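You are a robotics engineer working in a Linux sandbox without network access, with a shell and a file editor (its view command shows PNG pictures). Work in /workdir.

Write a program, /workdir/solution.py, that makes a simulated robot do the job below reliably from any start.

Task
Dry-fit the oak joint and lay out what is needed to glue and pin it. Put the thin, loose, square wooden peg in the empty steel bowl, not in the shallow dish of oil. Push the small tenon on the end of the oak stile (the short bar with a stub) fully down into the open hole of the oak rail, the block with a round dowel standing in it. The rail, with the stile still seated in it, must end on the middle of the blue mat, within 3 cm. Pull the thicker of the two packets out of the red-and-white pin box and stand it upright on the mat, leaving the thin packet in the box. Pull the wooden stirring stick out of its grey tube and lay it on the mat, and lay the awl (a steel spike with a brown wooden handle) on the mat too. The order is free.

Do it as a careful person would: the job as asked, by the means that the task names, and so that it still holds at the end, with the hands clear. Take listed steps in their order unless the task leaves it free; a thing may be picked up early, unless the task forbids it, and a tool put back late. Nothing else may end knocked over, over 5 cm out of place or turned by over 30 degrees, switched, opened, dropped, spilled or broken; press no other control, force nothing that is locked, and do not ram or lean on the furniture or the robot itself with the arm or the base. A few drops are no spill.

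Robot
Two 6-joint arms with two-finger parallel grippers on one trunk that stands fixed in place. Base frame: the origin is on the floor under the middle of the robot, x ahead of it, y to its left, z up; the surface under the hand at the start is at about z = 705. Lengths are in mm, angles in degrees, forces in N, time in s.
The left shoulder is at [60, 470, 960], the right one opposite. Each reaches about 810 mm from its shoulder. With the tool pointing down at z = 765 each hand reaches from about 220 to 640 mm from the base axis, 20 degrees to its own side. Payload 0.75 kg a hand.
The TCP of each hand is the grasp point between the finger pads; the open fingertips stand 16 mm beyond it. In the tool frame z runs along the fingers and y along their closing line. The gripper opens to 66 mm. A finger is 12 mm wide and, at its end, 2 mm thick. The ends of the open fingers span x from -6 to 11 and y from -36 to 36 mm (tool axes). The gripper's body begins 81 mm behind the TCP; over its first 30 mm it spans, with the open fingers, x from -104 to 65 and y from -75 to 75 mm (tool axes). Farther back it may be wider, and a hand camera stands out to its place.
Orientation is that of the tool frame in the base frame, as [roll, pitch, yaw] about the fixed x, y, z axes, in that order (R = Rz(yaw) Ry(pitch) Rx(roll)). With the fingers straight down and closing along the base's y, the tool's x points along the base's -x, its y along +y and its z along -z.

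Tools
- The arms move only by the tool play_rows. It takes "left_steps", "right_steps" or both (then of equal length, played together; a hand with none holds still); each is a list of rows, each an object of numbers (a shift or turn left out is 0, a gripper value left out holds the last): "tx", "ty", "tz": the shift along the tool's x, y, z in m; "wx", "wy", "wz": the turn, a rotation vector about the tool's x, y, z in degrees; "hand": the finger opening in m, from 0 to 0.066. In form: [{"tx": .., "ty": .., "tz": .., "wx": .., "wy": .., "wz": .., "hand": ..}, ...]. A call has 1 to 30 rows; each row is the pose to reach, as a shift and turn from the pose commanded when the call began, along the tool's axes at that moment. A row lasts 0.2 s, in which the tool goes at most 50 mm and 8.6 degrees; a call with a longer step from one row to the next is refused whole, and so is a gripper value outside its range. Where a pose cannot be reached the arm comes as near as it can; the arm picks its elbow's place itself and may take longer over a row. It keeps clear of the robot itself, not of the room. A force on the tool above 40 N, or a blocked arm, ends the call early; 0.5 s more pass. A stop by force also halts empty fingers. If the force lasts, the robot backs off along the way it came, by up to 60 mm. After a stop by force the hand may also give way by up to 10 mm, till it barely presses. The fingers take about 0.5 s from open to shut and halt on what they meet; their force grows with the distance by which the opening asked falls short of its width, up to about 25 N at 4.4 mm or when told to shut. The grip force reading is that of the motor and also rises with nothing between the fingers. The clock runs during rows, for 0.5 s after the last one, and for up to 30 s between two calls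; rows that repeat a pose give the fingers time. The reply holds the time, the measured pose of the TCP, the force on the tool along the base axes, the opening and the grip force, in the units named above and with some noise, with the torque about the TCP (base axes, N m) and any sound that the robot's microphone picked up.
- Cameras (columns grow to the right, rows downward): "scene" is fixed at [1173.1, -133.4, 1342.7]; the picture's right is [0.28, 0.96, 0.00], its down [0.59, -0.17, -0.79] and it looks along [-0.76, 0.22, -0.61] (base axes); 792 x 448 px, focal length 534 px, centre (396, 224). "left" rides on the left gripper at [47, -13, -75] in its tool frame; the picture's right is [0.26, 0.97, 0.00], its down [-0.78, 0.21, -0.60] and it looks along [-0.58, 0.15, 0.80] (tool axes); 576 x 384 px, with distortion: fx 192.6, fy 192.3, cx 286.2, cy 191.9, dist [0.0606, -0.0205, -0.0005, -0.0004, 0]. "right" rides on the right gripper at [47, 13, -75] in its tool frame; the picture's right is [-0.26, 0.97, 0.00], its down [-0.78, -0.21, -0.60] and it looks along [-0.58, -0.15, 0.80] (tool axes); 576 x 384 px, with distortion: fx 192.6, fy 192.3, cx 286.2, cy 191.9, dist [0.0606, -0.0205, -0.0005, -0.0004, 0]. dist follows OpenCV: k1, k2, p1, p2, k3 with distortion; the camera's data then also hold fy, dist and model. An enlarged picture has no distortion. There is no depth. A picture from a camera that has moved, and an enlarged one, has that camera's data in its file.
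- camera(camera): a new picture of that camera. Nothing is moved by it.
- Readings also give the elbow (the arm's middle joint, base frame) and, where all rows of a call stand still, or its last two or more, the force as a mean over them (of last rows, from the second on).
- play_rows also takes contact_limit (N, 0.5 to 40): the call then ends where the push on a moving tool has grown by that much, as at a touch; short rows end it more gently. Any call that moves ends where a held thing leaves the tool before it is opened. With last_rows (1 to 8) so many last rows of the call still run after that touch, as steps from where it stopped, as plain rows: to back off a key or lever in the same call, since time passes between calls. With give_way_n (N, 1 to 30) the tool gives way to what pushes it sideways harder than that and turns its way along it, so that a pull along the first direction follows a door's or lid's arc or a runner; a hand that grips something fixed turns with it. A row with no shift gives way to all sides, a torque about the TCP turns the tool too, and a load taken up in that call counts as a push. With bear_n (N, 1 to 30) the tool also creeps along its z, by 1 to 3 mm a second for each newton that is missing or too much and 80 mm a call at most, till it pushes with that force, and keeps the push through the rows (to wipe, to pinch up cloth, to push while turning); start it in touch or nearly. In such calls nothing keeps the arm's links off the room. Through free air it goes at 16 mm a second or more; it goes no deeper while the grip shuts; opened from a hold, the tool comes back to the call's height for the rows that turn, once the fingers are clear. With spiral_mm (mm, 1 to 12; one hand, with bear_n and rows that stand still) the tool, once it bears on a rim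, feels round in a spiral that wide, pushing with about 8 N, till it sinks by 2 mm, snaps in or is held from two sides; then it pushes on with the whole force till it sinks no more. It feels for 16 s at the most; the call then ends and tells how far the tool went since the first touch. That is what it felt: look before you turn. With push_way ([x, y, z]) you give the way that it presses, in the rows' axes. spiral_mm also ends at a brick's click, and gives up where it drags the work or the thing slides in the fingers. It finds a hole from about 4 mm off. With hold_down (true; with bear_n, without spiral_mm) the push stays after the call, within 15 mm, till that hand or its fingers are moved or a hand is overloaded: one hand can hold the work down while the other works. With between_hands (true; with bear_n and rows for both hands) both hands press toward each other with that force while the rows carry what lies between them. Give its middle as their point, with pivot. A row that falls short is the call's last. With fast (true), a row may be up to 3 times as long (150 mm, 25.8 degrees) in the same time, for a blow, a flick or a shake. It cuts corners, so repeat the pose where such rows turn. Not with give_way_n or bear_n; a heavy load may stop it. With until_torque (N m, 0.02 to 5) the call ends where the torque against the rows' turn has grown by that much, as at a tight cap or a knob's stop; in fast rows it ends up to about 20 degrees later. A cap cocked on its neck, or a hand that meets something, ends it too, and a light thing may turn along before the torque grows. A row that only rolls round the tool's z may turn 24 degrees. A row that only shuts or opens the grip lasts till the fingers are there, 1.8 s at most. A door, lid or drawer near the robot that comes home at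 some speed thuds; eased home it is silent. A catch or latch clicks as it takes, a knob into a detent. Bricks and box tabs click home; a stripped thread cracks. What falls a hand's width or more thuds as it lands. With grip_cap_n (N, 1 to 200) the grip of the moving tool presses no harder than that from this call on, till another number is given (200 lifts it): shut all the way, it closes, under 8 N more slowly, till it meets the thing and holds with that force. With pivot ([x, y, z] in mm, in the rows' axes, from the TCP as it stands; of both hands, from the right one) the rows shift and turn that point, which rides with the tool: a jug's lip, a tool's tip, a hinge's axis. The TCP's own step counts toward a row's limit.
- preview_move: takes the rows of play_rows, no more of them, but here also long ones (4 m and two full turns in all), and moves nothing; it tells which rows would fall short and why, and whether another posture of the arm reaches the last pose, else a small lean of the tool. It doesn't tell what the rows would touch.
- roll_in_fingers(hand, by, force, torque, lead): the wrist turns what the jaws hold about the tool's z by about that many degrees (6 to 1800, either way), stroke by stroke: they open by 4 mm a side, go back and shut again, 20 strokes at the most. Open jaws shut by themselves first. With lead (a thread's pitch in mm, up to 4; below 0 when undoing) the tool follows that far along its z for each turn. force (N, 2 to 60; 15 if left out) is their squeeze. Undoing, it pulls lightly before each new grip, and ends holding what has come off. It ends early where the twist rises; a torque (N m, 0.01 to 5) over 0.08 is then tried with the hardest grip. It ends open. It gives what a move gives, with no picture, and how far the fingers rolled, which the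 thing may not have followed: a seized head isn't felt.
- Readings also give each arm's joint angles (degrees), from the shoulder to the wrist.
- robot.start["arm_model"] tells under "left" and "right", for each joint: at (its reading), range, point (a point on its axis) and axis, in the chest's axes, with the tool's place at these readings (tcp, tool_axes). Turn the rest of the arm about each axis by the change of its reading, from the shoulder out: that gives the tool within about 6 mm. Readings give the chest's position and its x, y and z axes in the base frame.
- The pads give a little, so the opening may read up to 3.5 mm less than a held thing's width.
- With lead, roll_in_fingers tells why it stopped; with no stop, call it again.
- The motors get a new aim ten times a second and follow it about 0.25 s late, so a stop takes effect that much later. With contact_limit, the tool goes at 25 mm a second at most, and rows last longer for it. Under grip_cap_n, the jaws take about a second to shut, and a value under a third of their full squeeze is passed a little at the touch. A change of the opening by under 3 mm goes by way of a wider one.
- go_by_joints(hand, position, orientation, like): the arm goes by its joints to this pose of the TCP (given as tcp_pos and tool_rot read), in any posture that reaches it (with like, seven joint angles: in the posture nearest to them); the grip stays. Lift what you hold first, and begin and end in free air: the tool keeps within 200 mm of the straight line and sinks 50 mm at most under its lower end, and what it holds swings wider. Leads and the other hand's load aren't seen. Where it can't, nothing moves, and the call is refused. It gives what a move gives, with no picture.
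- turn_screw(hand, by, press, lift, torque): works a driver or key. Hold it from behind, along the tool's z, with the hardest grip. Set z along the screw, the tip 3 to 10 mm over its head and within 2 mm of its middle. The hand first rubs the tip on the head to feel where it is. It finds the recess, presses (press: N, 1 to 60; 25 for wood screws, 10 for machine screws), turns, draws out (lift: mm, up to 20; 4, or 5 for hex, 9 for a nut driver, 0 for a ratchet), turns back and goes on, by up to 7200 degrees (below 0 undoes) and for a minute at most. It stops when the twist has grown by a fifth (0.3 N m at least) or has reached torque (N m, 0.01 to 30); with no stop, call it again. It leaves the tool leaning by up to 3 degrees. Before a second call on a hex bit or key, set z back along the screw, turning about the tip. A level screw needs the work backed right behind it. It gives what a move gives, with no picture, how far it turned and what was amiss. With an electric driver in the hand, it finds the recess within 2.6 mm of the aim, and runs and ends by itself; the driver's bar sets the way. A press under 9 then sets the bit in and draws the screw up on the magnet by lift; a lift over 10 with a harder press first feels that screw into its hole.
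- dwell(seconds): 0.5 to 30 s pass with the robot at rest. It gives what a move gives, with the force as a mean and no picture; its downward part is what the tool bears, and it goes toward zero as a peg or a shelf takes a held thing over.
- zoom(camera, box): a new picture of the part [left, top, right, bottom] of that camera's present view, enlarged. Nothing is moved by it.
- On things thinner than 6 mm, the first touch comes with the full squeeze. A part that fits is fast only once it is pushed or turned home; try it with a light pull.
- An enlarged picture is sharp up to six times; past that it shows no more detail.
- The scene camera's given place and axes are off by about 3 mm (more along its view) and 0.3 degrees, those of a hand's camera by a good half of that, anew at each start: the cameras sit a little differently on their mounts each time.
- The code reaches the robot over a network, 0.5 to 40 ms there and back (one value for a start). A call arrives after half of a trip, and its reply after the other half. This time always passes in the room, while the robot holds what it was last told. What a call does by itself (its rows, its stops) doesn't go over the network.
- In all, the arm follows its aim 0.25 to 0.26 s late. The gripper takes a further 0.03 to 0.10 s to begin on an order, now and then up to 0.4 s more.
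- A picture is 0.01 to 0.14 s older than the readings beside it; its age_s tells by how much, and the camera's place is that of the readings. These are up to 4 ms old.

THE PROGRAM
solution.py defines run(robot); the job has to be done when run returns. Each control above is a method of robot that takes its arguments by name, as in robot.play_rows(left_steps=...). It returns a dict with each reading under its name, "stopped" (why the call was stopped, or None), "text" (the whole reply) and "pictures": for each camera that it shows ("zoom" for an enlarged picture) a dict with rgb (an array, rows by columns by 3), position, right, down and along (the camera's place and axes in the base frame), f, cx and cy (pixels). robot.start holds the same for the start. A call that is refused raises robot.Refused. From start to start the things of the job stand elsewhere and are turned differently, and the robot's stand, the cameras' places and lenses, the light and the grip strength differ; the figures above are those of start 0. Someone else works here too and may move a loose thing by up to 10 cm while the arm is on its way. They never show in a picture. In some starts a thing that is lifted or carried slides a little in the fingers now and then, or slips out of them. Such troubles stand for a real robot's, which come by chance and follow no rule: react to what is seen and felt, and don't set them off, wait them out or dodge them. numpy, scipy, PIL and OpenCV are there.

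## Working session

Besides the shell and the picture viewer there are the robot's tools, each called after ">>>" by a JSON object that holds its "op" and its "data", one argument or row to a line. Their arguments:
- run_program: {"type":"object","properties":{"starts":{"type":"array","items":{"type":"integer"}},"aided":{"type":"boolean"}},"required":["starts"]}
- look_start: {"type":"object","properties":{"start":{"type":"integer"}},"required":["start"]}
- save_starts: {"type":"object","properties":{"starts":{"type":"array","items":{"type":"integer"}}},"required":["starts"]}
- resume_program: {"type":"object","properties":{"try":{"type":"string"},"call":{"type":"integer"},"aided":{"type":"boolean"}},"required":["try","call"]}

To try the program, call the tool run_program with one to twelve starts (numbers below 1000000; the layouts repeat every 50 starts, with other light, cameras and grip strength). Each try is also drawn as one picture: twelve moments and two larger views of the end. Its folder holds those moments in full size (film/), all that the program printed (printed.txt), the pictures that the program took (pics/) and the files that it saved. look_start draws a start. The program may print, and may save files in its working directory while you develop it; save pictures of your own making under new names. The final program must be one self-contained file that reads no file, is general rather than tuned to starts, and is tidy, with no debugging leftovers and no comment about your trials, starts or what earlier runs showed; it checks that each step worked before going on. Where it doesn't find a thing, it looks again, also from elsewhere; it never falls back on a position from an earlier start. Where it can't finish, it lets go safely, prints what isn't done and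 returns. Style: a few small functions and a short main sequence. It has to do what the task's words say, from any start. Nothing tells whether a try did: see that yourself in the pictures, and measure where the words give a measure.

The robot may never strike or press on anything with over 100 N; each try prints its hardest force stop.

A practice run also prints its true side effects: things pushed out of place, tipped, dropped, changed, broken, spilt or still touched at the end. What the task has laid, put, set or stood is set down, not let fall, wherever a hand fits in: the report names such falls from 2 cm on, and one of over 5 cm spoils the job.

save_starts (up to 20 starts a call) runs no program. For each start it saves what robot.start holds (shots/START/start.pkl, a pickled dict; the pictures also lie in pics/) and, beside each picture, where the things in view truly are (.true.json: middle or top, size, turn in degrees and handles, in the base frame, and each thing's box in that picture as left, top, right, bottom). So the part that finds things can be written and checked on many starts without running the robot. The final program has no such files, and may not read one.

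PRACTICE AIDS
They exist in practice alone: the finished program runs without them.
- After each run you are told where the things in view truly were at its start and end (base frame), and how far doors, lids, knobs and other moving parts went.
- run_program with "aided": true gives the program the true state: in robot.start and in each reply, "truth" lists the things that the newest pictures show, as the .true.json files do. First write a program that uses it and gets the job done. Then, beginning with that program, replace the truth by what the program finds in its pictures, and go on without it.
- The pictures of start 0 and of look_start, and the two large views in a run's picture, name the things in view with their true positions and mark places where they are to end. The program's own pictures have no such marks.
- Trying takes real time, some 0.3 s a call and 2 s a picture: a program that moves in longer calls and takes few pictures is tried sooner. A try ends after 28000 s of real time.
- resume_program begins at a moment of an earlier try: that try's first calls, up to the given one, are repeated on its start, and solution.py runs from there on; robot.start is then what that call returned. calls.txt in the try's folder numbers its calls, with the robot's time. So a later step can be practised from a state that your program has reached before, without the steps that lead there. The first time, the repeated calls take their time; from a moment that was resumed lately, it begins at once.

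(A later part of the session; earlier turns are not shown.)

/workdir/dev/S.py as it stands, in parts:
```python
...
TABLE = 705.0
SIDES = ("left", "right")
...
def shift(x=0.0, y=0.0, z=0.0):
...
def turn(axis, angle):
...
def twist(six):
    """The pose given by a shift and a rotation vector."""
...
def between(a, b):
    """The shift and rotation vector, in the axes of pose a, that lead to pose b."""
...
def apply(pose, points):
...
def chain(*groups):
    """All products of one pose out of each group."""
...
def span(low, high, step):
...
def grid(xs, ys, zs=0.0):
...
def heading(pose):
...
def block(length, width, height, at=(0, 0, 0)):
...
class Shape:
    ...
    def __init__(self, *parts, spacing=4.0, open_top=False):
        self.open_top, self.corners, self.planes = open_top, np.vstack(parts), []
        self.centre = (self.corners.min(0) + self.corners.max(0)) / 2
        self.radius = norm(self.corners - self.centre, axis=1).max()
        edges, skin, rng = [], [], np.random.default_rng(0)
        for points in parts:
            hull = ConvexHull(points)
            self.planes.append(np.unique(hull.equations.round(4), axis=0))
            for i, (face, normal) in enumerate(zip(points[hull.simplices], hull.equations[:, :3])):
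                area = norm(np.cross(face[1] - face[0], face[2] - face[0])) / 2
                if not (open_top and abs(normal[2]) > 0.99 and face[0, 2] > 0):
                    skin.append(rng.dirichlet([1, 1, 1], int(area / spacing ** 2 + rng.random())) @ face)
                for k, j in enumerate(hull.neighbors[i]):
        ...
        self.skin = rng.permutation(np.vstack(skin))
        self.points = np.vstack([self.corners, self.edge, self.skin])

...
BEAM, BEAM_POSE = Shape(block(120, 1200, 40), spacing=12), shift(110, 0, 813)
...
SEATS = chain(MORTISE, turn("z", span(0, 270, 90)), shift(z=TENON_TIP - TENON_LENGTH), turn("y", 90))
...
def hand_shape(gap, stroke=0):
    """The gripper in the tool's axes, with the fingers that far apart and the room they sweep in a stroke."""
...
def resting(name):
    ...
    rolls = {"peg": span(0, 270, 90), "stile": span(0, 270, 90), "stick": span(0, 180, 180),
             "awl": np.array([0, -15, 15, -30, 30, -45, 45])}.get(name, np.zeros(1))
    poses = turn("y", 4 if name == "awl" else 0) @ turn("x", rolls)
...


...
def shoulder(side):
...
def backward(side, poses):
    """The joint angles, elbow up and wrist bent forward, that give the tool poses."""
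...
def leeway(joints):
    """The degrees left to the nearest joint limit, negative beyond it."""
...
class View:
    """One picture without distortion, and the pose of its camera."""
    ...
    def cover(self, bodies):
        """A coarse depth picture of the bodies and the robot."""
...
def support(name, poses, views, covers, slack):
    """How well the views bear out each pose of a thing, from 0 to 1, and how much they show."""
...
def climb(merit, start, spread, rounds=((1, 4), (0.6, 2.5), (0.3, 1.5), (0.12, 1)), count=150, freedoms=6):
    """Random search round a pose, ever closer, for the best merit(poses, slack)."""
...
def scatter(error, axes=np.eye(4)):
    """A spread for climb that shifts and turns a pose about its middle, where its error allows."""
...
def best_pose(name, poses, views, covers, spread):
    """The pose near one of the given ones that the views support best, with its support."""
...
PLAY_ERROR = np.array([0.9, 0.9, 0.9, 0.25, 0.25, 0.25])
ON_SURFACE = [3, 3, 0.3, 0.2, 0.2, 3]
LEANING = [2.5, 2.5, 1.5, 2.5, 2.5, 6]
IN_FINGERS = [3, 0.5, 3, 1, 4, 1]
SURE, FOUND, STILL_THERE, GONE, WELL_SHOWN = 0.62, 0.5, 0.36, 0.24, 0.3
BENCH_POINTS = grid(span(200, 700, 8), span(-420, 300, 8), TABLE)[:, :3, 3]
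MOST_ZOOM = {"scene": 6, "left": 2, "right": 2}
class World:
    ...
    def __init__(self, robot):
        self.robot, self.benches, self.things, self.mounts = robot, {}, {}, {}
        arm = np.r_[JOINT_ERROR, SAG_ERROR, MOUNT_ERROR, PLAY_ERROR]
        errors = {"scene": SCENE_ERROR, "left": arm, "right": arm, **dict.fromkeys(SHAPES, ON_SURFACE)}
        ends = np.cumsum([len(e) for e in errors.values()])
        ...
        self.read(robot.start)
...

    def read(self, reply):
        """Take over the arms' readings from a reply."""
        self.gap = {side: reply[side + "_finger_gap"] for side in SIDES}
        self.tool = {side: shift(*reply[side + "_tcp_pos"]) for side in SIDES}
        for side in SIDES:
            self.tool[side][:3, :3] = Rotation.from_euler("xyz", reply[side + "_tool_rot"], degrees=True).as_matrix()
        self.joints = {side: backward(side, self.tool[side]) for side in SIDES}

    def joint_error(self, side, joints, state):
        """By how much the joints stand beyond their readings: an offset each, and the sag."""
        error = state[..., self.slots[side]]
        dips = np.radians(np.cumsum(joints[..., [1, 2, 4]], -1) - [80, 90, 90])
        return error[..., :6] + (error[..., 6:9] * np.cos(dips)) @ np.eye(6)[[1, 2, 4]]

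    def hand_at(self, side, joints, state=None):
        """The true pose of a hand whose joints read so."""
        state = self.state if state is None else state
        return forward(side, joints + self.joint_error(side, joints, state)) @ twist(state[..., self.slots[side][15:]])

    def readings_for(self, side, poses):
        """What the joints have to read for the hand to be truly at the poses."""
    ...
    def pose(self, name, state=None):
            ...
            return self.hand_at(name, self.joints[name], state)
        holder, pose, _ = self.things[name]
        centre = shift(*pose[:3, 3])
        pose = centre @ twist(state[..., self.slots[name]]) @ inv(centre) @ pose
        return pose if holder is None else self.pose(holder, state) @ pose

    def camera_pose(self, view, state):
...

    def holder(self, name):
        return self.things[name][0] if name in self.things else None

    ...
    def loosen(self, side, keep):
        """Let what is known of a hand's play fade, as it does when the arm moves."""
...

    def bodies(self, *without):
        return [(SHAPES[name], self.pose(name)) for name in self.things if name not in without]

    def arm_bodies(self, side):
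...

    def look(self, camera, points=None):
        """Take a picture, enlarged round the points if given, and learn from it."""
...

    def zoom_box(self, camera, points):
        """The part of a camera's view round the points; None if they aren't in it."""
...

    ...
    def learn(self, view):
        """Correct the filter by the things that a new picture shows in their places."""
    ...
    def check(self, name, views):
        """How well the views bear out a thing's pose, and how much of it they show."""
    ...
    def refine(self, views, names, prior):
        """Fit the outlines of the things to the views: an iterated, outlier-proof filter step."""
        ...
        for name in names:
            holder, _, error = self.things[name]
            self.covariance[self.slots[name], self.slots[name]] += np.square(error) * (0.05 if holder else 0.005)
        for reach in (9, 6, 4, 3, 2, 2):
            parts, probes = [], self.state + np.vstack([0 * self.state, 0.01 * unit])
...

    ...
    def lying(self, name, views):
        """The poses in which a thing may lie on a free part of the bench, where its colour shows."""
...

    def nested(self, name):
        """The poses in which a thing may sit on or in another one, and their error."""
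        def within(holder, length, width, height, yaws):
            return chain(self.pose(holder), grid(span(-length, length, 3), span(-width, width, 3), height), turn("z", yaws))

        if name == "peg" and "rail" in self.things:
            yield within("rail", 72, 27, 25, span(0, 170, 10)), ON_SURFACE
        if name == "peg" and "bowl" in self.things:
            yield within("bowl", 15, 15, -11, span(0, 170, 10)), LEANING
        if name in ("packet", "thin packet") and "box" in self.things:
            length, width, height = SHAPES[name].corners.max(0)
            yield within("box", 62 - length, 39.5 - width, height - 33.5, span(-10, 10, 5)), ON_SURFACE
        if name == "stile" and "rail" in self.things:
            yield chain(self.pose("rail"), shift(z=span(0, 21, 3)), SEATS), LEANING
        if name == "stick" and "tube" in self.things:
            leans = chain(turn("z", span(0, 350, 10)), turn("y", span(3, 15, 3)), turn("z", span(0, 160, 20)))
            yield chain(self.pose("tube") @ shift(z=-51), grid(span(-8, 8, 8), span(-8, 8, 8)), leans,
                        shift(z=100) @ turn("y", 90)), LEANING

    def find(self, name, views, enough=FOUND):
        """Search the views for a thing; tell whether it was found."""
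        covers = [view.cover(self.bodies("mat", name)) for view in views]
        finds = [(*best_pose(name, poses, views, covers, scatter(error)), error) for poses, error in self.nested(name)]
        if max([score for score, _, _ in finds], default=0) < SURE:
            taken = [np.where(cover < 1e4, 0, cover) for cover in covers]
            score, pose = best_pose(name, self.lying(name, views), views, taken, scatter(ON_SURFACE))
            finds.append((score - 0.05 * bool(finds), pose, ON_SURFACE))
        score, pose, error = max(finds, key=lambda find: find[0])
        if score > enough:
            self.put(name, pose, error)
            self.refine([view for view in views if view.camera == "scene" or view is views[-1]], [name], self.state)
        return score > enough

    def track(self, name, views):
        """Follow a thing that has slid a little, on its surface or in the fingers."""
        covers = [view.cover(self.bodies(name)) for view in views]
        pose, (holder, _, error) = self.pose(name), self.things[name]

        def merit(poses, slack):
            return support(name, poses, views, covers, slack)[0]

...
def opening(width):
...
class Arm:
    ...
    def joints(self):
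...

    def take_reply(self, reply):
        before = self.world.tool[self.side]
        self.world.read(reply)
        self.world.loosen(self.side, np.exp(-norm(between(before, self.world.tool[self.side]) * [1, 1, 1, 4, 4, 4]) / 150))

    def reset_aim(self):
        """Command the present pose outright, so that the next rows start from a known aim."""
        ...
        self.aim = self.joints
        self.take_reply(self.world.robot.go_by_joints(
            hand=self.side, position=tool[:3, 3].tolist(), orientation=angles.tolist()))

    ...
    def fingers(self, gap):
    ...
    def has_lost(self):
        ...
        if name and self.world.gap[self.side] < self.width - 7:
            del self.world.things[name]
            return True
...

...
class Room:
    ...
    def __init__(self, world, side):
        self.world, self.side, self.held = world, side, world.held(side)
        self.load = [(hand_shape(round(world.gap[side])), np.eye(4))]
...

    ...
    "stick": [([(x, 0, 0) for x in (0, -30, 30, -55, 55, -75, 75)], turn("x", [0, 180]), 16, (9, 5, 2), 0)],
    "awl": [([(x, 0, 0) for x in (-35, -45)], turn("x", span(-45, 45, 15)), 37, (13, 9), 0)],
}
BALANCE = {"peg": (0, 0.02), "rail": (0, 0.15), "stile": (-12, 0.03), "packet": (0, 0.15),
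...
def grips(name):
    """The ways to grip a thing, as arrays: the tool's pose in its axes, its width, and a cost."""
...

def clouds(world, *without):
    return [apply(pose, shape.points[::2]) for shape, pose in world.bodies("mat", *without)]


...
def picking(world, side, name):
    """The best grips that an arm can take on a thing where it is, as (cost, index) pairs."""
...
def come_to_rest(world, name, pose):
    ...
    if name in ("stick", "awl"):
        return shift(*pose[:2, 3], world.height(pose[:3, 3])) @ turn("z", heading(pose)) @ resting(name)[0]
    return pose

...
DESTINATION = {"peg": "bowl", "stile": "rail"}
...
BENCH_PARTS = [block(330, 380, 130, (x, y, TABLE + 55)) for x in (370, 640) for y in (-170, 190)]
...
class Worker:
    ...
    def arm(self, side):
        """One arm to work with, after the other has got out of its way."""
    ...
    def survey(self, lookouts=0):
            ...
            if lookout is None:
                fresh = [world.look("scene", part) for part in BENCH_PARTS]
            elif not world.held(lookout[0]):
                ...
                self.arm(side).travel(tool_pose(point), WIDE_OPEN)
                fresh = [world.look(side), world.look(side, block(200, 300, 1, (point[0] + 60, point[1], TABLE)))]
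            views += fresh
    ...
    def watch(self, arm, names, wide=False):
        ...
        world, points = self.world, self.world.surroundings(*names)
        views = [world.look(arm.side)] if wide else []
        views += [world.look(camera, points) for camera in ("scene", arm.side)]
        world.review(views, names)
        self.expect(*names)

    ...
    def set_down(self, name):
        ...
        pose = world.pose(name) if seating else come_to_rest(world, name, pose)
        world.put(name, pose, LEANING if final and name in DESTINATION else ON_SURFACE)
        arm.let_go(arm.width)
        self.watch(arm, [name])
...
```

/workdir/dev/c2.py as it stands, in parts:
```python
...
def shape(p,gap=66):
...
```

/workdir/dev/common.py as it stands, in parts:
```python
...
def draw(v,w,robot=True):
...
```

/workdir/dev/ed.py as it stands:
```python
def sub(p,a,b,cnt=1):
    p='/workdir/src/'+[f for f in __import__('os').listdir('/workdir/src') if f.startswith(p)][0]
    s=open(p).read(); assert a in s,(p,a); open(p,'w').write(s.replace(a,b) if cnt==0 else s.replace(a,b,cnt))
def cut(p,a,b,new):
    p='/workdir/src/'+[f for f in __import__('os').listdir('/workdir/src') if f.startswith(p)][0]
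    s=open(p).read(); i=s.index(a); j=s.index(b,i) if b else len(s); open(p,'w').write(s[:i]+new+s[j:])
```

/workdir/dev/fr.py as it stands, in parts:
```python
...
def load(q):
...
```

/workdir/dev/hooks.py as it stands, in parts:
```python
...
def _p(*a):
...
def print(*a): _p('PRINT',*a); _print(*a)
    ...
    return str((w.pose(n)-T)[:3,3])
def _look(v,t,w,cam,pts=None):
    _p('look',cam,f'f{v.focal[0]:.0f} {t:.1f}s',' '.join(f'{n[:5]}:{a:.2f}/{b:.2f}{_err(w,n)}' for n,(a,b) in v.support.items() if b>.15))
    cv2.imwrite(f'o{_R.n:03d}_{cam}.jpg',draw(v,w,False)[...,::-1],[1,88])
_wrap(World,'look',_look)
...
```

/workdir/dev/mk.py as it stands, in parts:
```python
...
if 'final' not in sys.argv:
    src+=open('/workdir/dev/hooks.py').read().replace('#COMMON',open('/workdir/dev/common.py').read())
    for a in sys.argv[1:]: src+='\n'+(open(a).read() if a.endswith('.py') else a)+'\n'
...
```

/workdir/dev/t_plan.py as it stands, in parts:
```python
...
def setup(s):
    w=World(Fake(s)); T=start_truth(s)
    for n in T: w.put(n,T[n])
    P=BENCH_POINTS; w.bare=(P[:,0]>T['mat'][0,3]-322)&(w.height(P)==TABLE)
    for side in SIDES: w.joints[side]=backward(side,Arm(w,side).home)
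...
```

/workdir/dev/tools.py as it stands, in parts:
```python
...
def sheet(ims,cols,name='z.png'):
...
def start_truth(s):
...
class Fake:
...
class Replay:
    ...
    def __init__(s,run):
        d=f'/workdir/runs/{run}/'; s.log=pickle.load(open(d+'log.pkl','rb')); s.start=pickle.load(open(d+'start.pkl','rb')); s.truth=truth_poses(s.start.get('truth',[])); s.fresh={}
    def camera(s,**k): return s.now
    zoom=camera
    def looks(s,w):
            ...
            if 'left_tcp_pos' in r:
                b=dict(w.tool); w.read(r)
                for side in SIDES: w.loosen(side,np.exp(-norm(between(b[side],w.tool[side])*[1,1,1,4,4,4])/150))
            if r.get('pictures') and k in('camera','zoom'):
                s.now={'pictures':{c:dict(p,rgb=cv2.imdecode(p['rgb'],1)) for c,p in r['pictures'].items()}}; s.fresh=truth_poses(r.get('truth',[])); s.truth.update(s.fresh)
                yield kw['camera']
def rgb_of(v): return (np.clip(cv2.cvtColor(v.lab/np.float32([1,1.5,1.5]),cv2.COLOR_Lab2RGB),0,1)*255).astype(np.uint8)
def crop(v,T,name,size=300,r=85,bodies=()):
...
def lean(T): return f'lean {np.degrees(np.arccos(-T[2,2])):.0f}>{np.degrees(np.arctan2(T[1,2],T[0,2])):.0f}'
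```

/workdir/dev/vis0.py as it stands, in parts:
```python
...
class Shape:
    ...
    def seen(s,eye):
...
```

```bash
cd /workdir/dev; cp -r ../src /workdir/dev/src_bak1; python3 - <<'E'
from ed import *
sub('s3','''LEANING = [2.5, 2.5, 1.5, 2.5, 2.5, 6]
''','''LEANING = [2.5, 2.5, 1.5, 2.5, 2.5, 6]
AGAINST_RIM = [0.6, 0.6, 0.3, 1.5, 1.5, 6]
IN_MORTISE = [0.6, 0.6, 1.5, 1, 1, 4]
''')
cut('s3','''    def read(self, reply):''','''    def joint_error(''','''    def read(self, reply):
        """Take over the arms' readings from a reply."""
        for side in SIDES:
            tool = shift(*reply[side + "_tcp_pos"])
            tool[:3, :3] = Rotation.from_euler("xyz", reply[side + "_tool_rot"], degrees=True).as_matrix()
            self.gap[side] = reply[side + "_finger_gap"]
            self.note_tool(side, tool)

    def note_tool(self, side, tool):
        """Take over a reading of the tool's pose; what is known of the hand's play fades as it moves."""
        keep = np.exp(-norm(between(self.tool.get(side, tool), tool) * [1, 1, 1, 4, 4, 4]) / 150)
        self.tool[side], self.joints[side] = tool, backward(side, tool)
        slot = self.slots[side][15:]
        self.state[slot] *= keep
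        self.covariance[slot] *= keep
        self.covariance[:, slot] *= keep
        self.covariance[slot, slot] += PLAY_ERROR ** 2 * (1 - keep ** 2)

''')
sub('s3','''        self.robot, self.benches, self.things, self.mounts = robot, {}, {}, {}
''','''        self.robot, self.benches, self.things, self.mounts = robot, {}, {}, {}
        self.tool, self.joints, self.gap = {}, {}, {}
''')
sub('s3','''        holder, pose, _ = self.things[name]
        centre = shift(*pose[:3, 3])
        pose = centre @ twist(state[..., self.slots[name]]) @ inv(centre) @ pose
        return pose if holder is None else self.pose(holder, state) @ pose
''','''        carrier, pose, _ = self.things[name]
        centre = shift(*pose[:3, 3])
        pose = centre @ twist(state[..., self.slots[name]]) @ inv(centre) @ pose
        return pose if carrier is None else self.pose(carrier, state) @ pose
''')
cut('s3','''    def holder(self, name):''','''    def bodies(''','''    def carrier(self, name):
        """The hand or the other thing that a thing rides with, if any."""
        return self.things[name][0] if name in self.things else None

    def holder(self, name):
        """The hand that carries a thing, or the thing beneath it, if any."""
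        carrier = self.carrier(name)
        return self.holder(carrier) if carrier in SHAPES else carrier

    def held(self, side):
        return next((name for name in self.things if self.carrier(name) == side), None)

    def missing(self):
        return [name for name in SHAPES if name not in self.things]

    def put(self, name, pose, error=ON_SURFACE, carrier=None):
        """Believe a thing to be at the pose, riding with a hand or another thing if one is given."""
        slot = self.slots[name]
        self.things[name] = carrier, pose if carrier is None else inv(self.pose(carrier)) @ pose, error
        self.state[slot] = self.covariance[slot] = self.covariance[:, slot] = 0
        self.covariance[slot, slot] = np.square(error)

    def forget(self, name):
        self.things.pop(name, None)
        for rider in [other for other in self.things if self.carrier(other) == name]:
            self.forget(rider)

''')
cut('s3','''    def look(self, camera, points=None):''','''    def zoom_box(''','''    def look(self, *shots):
        """Take pictures in quick succession, as the arms creep, and learn from them.

        Each shot is a camera and the points round which its picture is enlarged, or None.
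        """
        boxes = [(camera, None if points is None else self.zoom_box(camera, points)) for camera, points in shots]
        replies = [self.robot.zoom(camera=camera, box=box) if box else self.robot.camera(camera=camera)
                   for camera, box in boxes]
        views = [View(camera, *reply["pictures"].values(), self.benches) for (camera, _), reply in zip(shots, replies)]
        for view in views:
            if view.camera in SIDES:
                self.note_tool(view.camera, view.given @ inv(self.mounts[view.camera]))
        for view in views:
            self.learn(view)
        return views

''')
sub('s3','''            holder, _, error = self.things[name]
            self.covariance[self.slots[name], self.slots[name]] += np.square(error) * (0.05 if holder else 0.005)
''','''            carrier, _, error = self.things[name]
            self.covariance[self.slots[name], self.slots[name]] += np.square(error) * (0.05 if carrier in SIDES else 0.005)
''')
cut('s3','''    def nested(self, name):''',None,'''    def nested(self, name):
        """The poses in which a thing may sit on or in another one, their error, and that other thing."""
        def within(length, width, height, yaws):
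            return chain(grid(span(-length, length, 3), span(-width, width, 3), height), turn("z", yaws))

        nests = []
        if name == "peg":
            nests = [(within(72, 27, 25, span(0, 170, 10)), ON_SURFACE, "rail"),
                     (within(15, 15, -11, span(0, 170, 10)), LEANING, "bowl")]
        elif name in ("packet", "thin packet"):
            length, width, height = SHAPES[name].corners.max(0)
            nests = [(within(62 - length, 39.5 - width, height - 33.5, span(-10, 10, 5)), ON_SURFACE, "box")]
        elif name == "stile":
            nests = [(chain(shift(z=span(0, 21, 3)), SEATS), IN_MORTISE, "rail")]
        elif name == "stick":
            leans = span(3, 15, 2)
            leaning = shift(16, 0, 55) @ turn("y", leans) @ shift(z=100 - 106 / np.cos(np.radians(leans)))
            nests = [(chain(turn("z", span(0, 355, 5)), leaning, turn("z", span(-30, 30, 15)), turn("y", 90)),
                      AGAINST_RIM, "tube")]
        return [(self.pose(carrier) @ poses, error, carrier) for poses, error, carrier in nests if carrier in self.things]

    def find(self, name, views, enough=FOUND):
        """Search the views for a thing; tell whether it was found."""
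        covers = [view.cover(self.bodies("mat", name)) for view in views]
        finds = [(*best_pose(name, poses, views, covers, scatter(error)), error, carrier)
                 for poses, error, carrier in self.nested(name)]
        if max([find[0] for find in finds], default=0) < SURE:
            taken = [np.where(cover < 1e4, 0, cover) for cover in covers]
            score, pose = best_pose(name, self.lying(name, views), views, taken, scatter(ON_SURFACE))
            finds.append((score - 0.05 * bool(finds), pose, ON_SURFACE, None))
        score, *whereabouts = max(finds, key=lambda find: find[0])
        if score > enough:
            self.put(name, *whereabouts)
            self.refine([view for view in views if view.camera == "scene" or view is views[-1]], [name], self.state)
        return score > enough

    def track(self, name, views):
        """Follow a thing that has slid a little, on its surface or in the fingers."""
        covers = [view.cover(self.bodies(name)) for view in views]
        pose, (carrier, _, error), corners = self.pose(name), self.things[name], SHAPES[name].corners
        before, in_sight = support(name, pose[None], views, covers, 1.5)

        def slid(poses):
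            return norm(apply(poses - pose, corners), axis=-1).max(-1)

        def merit(poses, slack):
            score, shown = support(name, poses, views, covers, slack)
            return score * np.minimum(1.1 * shown / (in_sight + 1e-9), 1) - 0.004 * slid(poses)

        spread = scatter(error, self.pose(carrier) if carrier else np.eye(4))
        score, moved = climb(merit, pose, spread, ((4, 7), (2, 5), (1, 3.5), (0.5, 2), (0.2, 1.5)), 300)
        if slid(moved) > 2.5 and score > max(before[0] + 0.08, STILL_THERE):
            self.put(name, moved, error, carrier)
            self.refine(views, [name], self.state)

    def review(self, views, names=()):
        """Check the named things closely and the others in passing; search anew for those in doubt."""
        for name in (name for name in SHAPES if name in self.things):
            score, shown = self.check(name, views)
            if shown > WELL_SHOWN and score < SURE if name in names else shown > 0.5 and score < STILL_THERE:
                self.track(name, views)
                score = self.check(name, views)[0]
                if score < STILL_THERE and not self.holder(name) and not self.find(name, views):
                    if score < GONE or name in names:
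                        self.forget(name)


''')
cut('s4','''    def take_reply(self, reply):''','''    def reset_aim(''','')
sub('s4','self.take_reply(','self.world.read(',0)
sub('s4','del self.world.things[name]','self.world.forget(name)')
cut('s4','''        self.world, self.side, self.held = world, side, world.held(side)''','''        self.points = np.vstack(''','''        self.world, self.side = world, side
        carried = [name for name in world.things if world.holder(name) == side]
        self.load = [(hand_shape(round(world.gap[side])), np.eye(4))]
        self.load += [(SHAPES[name], inv(world.pose(side)) @ world.pose(name)) for name in carried]
        others = world.bodies("mat", *carried) + world.arm_bodies(SIDES[side == "left"]) + [(BEAM, BEAM_POSE)]
''')
sub('s5','''def clouds(world, *without):
    return [apply(pose, shape.points[::2]) for shape, pose in world.bodies("mat", *without)]
''','''def clouds(world, name):
    """Points on each of the other things that stand on the bench."""
    return [apply(pose, shape.points[::2]) for shape, pose in world.bodies("mat", name, *filter(world.holder, SHAPES))]
''')
sub('s5',"world.height(pose[:3, 3]))","world.height(pose[None, :3, 3])[0])")
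sub('s6','''                fresh = [world.look("scene", part) for part in BENCH_PARTS]''','''                fresh = world.look(*(("scene", part) for part in BENCH_PARTS))''')
sub('s6','''                fresh = [world.look(side), world.look(side, block(200, 300, 1, (point[0] + 60, point[1], TABLE)))]''','''                fresh = world.look((side, None), (side, block(200, 300, 1, (point[0] + 60, point[1], TABLE))))''')
sub('s6','''        views = [world.look(arm.side)] if wide else []
        views += [world.look(camera, points) for camera in ("scene", arm.side)]
        world.review(views, names)
''','''        world.review(world.look(*[(arm.side, None)] * wide, ("scene", points), (arm.side, points)), names)
''')
sub('s6','''        world.put(name, pose, LEANING if final and name in DESTINATION else ON_SURFACE)
''','''        nest = (IN_MORTISE if seating else LEANING, base) if final and name in DESTINATION else ()
        world.put(name, pose, *nest)
''')
s=open('hooks.py').read()
s=s.replace("""def _look(v,t,w,cam,pts=None):
    _p('look',cam,""","""def _look(vs,t,w,*shots):
  for k,v in enumerate(vs):
    cam=v.camera; _R.fresh=_R.seen[_R.n-len(vs)+1+k]; _p('look',_R.n-len(vs)+1+k,cam,""").replace("cv2.imwrite(f'o{_R.n:03d}_{cam}.jpg',draw(v,w,False)[...,::-1],[1,88])","cv2.imwrite(f'o{_R.n-len(vs)+1+k:03d}_{cam}.jpg',draw(v,w,False)[...,::-1],[1,88])\n  _R.fresh={a:b for k in range(len(vs)) for a,b in _R.seen[_R.n-len(vs)+1+k].items()}").replace("s.fresh={}\n    def __getattr__","s.fresh={}; s.seen={}\n    def __getattr__").replace("s.truth.update(s.fresh)\n","s.truth.update(s.fresh); s.seen[s.n]=s.fresh\n")
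open('hooks.py','w').write(s)
s=open('tools.py').read()
s=s.replace("""                b=dict(w.tool); w.read(r)
                for side in SIDES: w.loosen(side,np.exp(-norm(between(b[side],w.tool[side])*[1,1,1,4,4,4])/150))
""","                w.read(r)\n")
open('tools.py','w').write(s)
E
export OMP_NUM_THREADS=1 OPENBLAS_NUM_THREADS=1; cat > d6.py <<'E'
from t_plan import *
for s in map(int,sys.argv[1:]):
    w=setup(s); n='awl'; P=w.pose(n); print(s,P[:3,3],heading(P),'box',w.pose('box')[:3,3],'tube',w.pose('tube')[:3,3],'dist',norm((P[:3,3]-shoulder('left'))[:2]).round(),[len(picking(w,x,n)) for x in SIDES])
E
python3 d6.py $(seq 0 39) 2>&1 | tail -40
```

```text
0 [711. 263. 721.] -74.0 box [590. 100. 742.] tube [420. 240. 760.] dist 683.0 [2, 0]
1 [692. 267. 721.] -54.99999999999999 box [590. 100. 742.] tube [420. 240. 760.] dist 664.0 [50, 0]
2 [704. 357. 721.] 160.0 box [640. 100. 742.] tube [470. 240. 760.] dist 654.0 [5, 0]
3 [660. 349. 721.] -84.0 box [590. 100. 742.] tube [420. 240. 760.] dist 612.0 [36, 0]
4 [573. 305. 721.] 77.0 box [640. 150. 742.] tube [470. 290. 760.] dist 539.0 [14, 0]
5 [610. 229. 721.] -140.0 box [590.  50. 742.] tube [420. 190. 760.] dist 600.0 [25, 0]
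6 [544. 270. 721.] 9.999999999999998 box [590.  50. 742.] tube [420. 190. 760.] dist 524.0 [70, 0]
7 [630. 370. 721.] 113.0 box [590. 100. 742.] tube [420. 240. 760.] dist 579.0 [64, 0]
8 [612. 282. 721.] -78.0 box [540.  50. 742.] tube [370. 190. 760.] dist 583.0 [100, 0]
9 [673. 364. 721.] -46.0 box [590. 150. 742.] tube [420. 290. 760.] dist 622.0 [91, 0]
10 [638. 365. 721.] 38.00000000000001 box [640. 150. 742.] tube [470. 290. 760.] dist 587.0 [49, 0]
11 [573. 223. 721.] 13.000000000000002 box [590. 100. 742.] tube [420. 240. 760.] dist 569.0 [43, 0]
12 [636. 394. 721.] 83.0 box [590. 150. 742.] tube [420. 290. 760.] dist 581.0 [58, 0]
13 [508. 180. 721.] 176.0 box [590. 100. 742.] tube [420. 240. 760.] dist 534.0 [0, 0]
14 [574. 247. 721.] -7.0 box [590. 150. 742.] tube [420. 290. 760.] dist 560.0 [10, 0]
15 [657. 220. 721.] -72.0 box [540. 150. 742.] tube [370. 290. 760.] dist 647.0 [51, 0]
16 [656. 347. 721.] 113.0 box [640. 150. 742.] tube [470. 290. 760.] dist 609.0 [31, 0]
17 [642. 231. 721.] 88.0 box [540. 150. 742.] tube [370. 290. 760.] dist 629.0 [1, 0]
18 [766. 348. 721.] -90.00000000000001 box [640. 150. 742.] tube [470. 290. 760.] dist 716.0 [0, 0]
19 [596. 210. 721.] 171.0 box [590. 100. 742.] tube [420. 240. 760.] dist 596.0 [6, 0]
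20 [634. 304. 721.] -112.00000000000001 box [590. 100. 742.] tube [420. 240. 760.] dist 598.0 [34, 0]
21 [621. 301. 721.] 119.0 box [640. 100. 742.] tube [470. 240. 760.] dist 586.0 [57, 0]
22 [692. 321. 721.] -42.0 box [640. 150. 742.] tube [470. 290. 760.] dist 649.0 [74, 0]
23 [582. 371. 721.] -15.999999999999996 box [590. 100. 742.] tube [420. 240. 760.] dist 531.0 [86, 0]
24 [625. 357. 721.] -49.00000000000001 box [640. 100. 742.] tube [470. 240. 760.] dist 576.0 [100, 0]
25 [608. 312. 721.] -177.00000000000003 box [590. 100. 742.] tube [420. 240. 760.] dist 570.0 [57, 0]
26 [567. 202. 721.] -9.0 box [590.  50. 742.] tube [420. 190. 760.] dist 573.0 [23, 0]
27 [620. 376. 721.] -172.0 box [590. 100. 742.] tube [420. 240. 760.] dist 568.0 [60, 0]
Traceback (most recent call last):
  File "/workdir/dev/d6.py", line 3, in <module>
    w=setup(s); n='awl'; P=w.pose(n); print(s,P[:3,3],heading(P),'box',w.pose('box')[:3,3],'tube',w.pose('tube')[:3,3],'dist',norm((P[:3,3]-shoulder('left'))[:2]).round(),[len(picking(w,x,n)) for x in SIDES])
                                                                       ~~~~~~^^^^^^^
  File "/workdir/dev/S.py", line 521, in pose
    carrier, pose, _ = self.things[name]
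                       ~~~~~~~~~~~^^^^^^
KeyError: 'box'
```

```bash
cd /workdir/dev; export OMP_NUM_THREADS=1 OPENBLAS_NUM_THREADS=1; cat > d7.py <<'E'
from tools import *
import sys
ims=[]
for s in map(int,sys.argv[1:]):
    F=Fake(s); v=View('scene',F.start['pictures']['scene'],{}); T=start_truth(s)['awl']
    im=crop(v,T,None,400,190); cv2.putText(im,str(s),(5,20),0,.7,(255,0,0),2); ims.append(im)
sheet(ims,4)
E
python3 d7.py 13 17 18 19 14 2 4 0
```

```text
(no output)
```

View /workdir/pics/z.png

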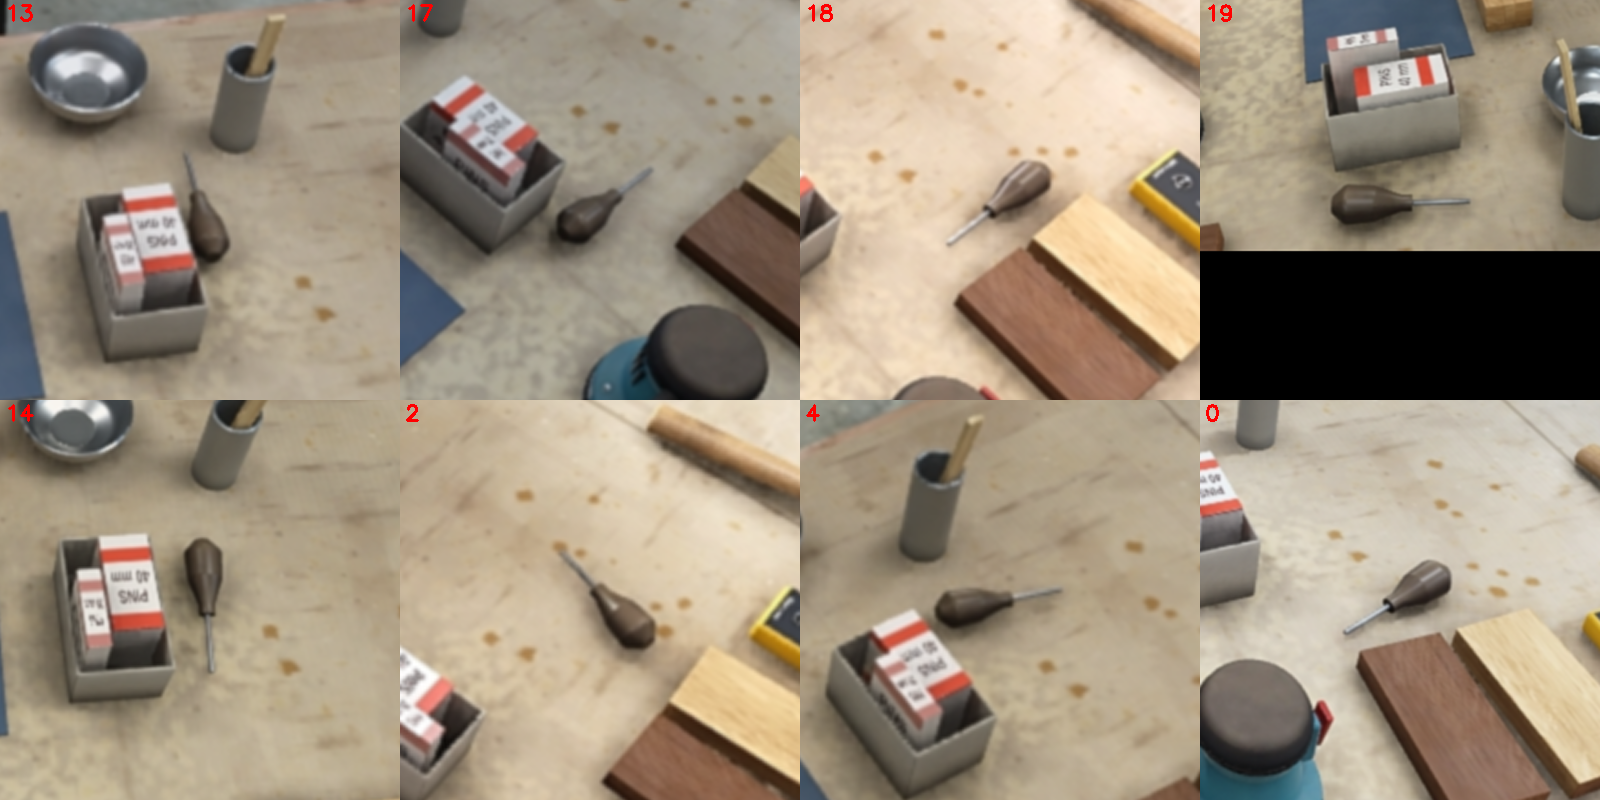

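```bash
cd /workdir/dev; export OMP_NUM_THREADS=1 OPENBLAS_NUM_THREADS=1; python3 - <<'E'
from ed import *
sub('s5','''    "awl": [([(x, 0, 0) for x in (-35, -45)], turn("x", span(-45, 45, 15)), 37, (13, 9), 0)],
''','''    "awl": [([(x, 0, 0) for x in (-35, -45)], turn("x", span(-30, 30, 7.5)), 37, (13, 9, 6), 0),
            ([(7, 0, 0)], turn("x", span(-45, 45, 7.5)), 15, (9, 6, 4), 6),
            ([(x, 0, 0) for x in (22, 45)], turn("x", span(-45, 45, 7.5)), 5, (7, 4), 12)],
''')
sub('s1','"awl": np.array([0, -15, 15, -30, 30, -45, 45])','"awl": np.array([0, -15, 15, -30, 30, -45, 45, -60, 60])')
s=open('t_plan.py').read()
s=s.replace("    for n in T: w.put(n,T[n])\n","    if 'box' not in T: T['box']=shift(10,260,35.5)@T['mat']@turn('z',90)\n    for n in T: w.put(n,T[n])\n")
open('t_plan.py','w').write(s)
E
cat > d6.py <<'E'
from t_plan import *
t=time.time(); print(len(grips('awl')[0]),time.time()-t)
for s in map(int,sys.argv[1:]):
    w=setup(s); n='awl'; P=w.pose(n); pk=picking(w,'left',n); holds,widths,_=grips(n)
    print(s,P[:2,3],round(heading(P)),len(pk),[(round(c),int(widths[i]),lean(P@holds[i])) for c,i in pk[:1]],end=' | ' if s%2==0 else '\n')
E
python3 d6.py $(seq 0 39) 2>&1 | tail -40; python3 - <<'E'
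from tools import *
T=start_truth(0); print(heading(T['mat']),heading(T['box']),T['box'][:3,3]-T['mat'][:3,3])
E
```

```text
4557 1.4097509384155273
0 [711. 263.] -74 57 [(6, 37, 'lean 29>-26')] | 1 [692. 267.] -55 100 [(3, 37, 'lean 27>-41')]
2 [704. 357.] 160 100 [(6, 37, 'lean 42>-20')] | 3 [660. 349.] -84 100 [(3, 37, 'lean 13>-51')]
4 [573. 305.] 77 83 [(3, 37, 'lean 14>-136')] | 5 [610. 229.] -140 100 [(3, 37, 'lean 20>19')]
6 [544. 270.] 10 100 [(1, 37, 'lean 8>-55')] | 7 [630. 370.] 113 100 [(2, 37, 'lean 14>-34')]
8 [612. 282.] -78 100 [(2, 37, 'lean 8>-13')] | 9 [673. 364.] -46 100 [(2, 37, 'lean 20>-25')]
10 [638. 365.] 38 100 [(2, 37, 'lean 13>5')] | 11 [573. 223.] 13 100 [(2, 37, 'lean 8>-105')]
12 [636. 394.] 83 100 [(2, 37, 'lean 8>18')] | 13 [508. 180.] 176 17 [(5, 37, 'lean 25>-67')]
14 [574. 247.] -7 63 [(2, 37, 'lean 8>-72')] | 15 [657. 220.] -72 100 [(3, 37, 'lean 20>-51')]
16 [656. 347.] 113 100 [(4, 37, 'lean 27>-52')] | 17 [642. 231.] 88 100 [(10, 15, 'lean 19>-40')]
18 [766. 348.] -90 0 [] | 19 [596. 210.] 171 100 [(3, 37, 'lean 20>-30')]
20 [634. 304.] -112 100 [(3, 37, 'lean 16>-7')] | 21 [621. 301.] 119 100 [(2, 37, 'lean 20>-40')]
22 [692. 321.] -42 100 [(2, 37, 'lean 20>-21')] | 23 [582. 371.] -16 100 [(1, 37, 'lean 4>-16')]
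24 [625. 357.] -49 100 [(1, 37, 'lean 13>-16')] | 25 [608. 312.] -177 100 [(2, 37, 'lean 20>-18')]
26 [567. 202.] -9 100 [(1, 37, 'lean 8>-74')] | 27 [620. 376.] -172 100 [(2, 37, 'lean 20>-13')]
28 [610. 291.] 71 100 [(2, 37, 'lean 8>-47')] | 29 [670. 284.] 68 100 [(5, 37, 'lean 23>-12')]
30 [588. 332.] 119 100 [(2, 37, 'lean 14>-28')] | 31 [533. 304.] -54 100 [(1, 37, 'lean 4>-54')]
32 [612. 347.] -50 100 [(1, 37, 'lean 13>-17')] | 33 [595. 385.] 157 100 [(1, 37, 'lean 20>-2')]
34 [646. 326.] -11 100 [(1, 37, 'lean 18>-11')] | 35 [674. 301.] 113 100 [(6, 37, 'lean 30>-39')]
36 [677. 304.] 104 100 [(6, 37, 'lean 34>-37')] | 37 [545. 255.] -17 100 [(1, 37, 'lean 8>-82')]
38 [598. 301.] 11 100 [(1, 37, 'lean 13>-22')] | 39 [559. 350.] -176 100 [(1, 37, 'lean 14>-29')]
90.0 0.0 [ 10. 260.  35.]
```

```bash
cd /workdir/dev; export OMP_NUM_THREADS=1 OPENBLAS_NUM_THREADS=1; cat > d8.py <<'E'
from t_plan import *
w=setup(18); n='awl'; P=w.pose(n); holds,widths,c=grips(n); H=P@holds; q=w.readings_for('left',H); L=leeway(q)
print((L>2).sum(),(L>-2).sum())
for i in np.argsort(-L)[:60:3]:
    sh=hand_shape(opening(widths[i])); pts=np.vstack([sh.corners,sh.edge[::3]]); Z=apply(H[i],pts)[:,2]
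    print(widths[i],lean(H[i]),q[i].round(),round(L[i],1),'tip',round(Z.min()-705,1),'body',round(Z[pts[:,2]<0].min()-705,1),round(leeway(w.readings_for('left',H[i]@shift(z=-55))),1))
print(w.state[w.slots['left']])
E
python3 d8.py; python3 - <<'E'
import pickle
s=pickle.load(open('/workdir/shots/18/start.pkl','rb')); print([(j['range']) for j in s['arm_model']['left']['joints']] if 'joints' in s['arm_model']['left'] else s['arm_model']['left'])
E
```

```text
0 12
15 lean 46>-17 [   9.   69.   49.   20.   18. -105.] -0.5 tip 0.8 body 12.0 1.7
15 lean 45>-7 [ 12.  69.  48. -12.  18. -73.] -1.0 tip 0.8 body 13.0 1.7
15 lean 45>-7 [ 11.  70.  47. -10.  18. 104.] -1.4 tip -0.6 body 16.2 1.4
15 lean 47>-27 [   6.   70.   48.   43.   23. -129.] -1.6 tip 0.8 body 10.5 9.4
5 lean 45>-7 [ 13.  71.  46. -14.  20. -70.] -2.1 tip 3.3 body 15.5 2.7
15 lean 47>-27 [ 5. 71. 47. 43. 24. 50.] -2.2 tip 0.8 body 9.7 10.1
15 lean 45>-7 [ 11.  71.  46.  -9.  19. 104.] -2.3 tip -2.8 body 14.1 1.7
5 lean 46>-17 [10. 71. 46. 17. 19. 78.] -2.5 tip 1.1 body 10.9 1.9
5 lean 47>-27 [ 7. 71. 45. 41. 23. 54.] -2.8 tip 3.2 body 8.6 9.1
5 lean 46>-17 [ 13.  71.  44.  10.  19. -93.] -3.0 tip 1.7 body 12.4 1.4
5 lean 46>-17 [12. 72. 44. 12. 19. 85.] -3.0 tip 1.7 body 11.5 1.5
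5 lean 47>-27 [  10.   72.   44.   36.   22. -120.] -3.5 tip 1.6 body 8.7 7.0
5 lean 45>-7 [ 15.  72.  43. -16.  21. 112.] -3.7 tip 1.7 body 15.0 4.0
15 lean 45>4 [ 14.  72.  43. -31.  24. 126.] -3.9 tip -3.7 body 12.1 9.0
5 lean 46>-17 [12. 73. 43. 11. 20. 85.] -4.1 tip -0.5 body 9.3 1.7
5 lean 45>4 [ 16.  73.  41. -33.  26. -51.] -4.5 tip 2.3 body 14.0 10.0
15 lean 45>4 [ 14.  73.  41. -31.  25. -54.] -4.6 tip -3.7 body 10.2 9.8
5 lean 45>-7 [ 15.  73.  41. -15.  22. 112.] -4.7 tip -0.5 body 12.9 4.2
15 lean 37>-7 [11. 74. 36. -4. 34. 99.] -5.1 tip 2.2 body 28.4 10.3
5 lean 45>-7 [ 15.  74.  40. -16.  23. -67.] -5.2 tip -0.5 body 11.8 4.8
[ 0.   0.   0.   0.   0.   0.   0.   0.   0.   0.1 -0.   1.2  0.   0.   0.   0.   0.   0.   0.   0.   0. ]
{'at': [43.61, 20.04, 0.0, 80.72, 0.01, 79.92, 43.47], 'range': [[-175.0, 175.0], [-104.0, 70.0], [0.0, 0.0], [2.0, 178.0], [-175.0, 175.0], [-105.0, 126.0], [-175.0, 175.0]], 'point': [[60.0, 470.0, -48.0], [60.0, 470.0, 0.0], [60.0, 470.0, 0.0], [175.0, 360.5, 261.4], [317.2, 225.0, 224.1], [388.4, 157.2, 205.4], [387.5, 158.1, 100.7]], 'axis': [[0.0, 0.0, -1.0], [0.6897, 0.7241, 0.0], [0.0, 0.0, 0.0], [0.6897, 0.7241, 0.0], [-0.7114, 0.6776, 0.1867], [0.6897, 0.7241, -0.0001], [0.0087, -0.0081, 0.9999]], 'slides': [False, False, False, False, False, False, False], 'tcp': [386.7, 158.8, 5.7], 'tool_axes': [[-1.0, 0.0014, 0.0079], [0.0015, 1.0, 0.008], [-0.0079, 0.0081, -0.9999]]}
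```

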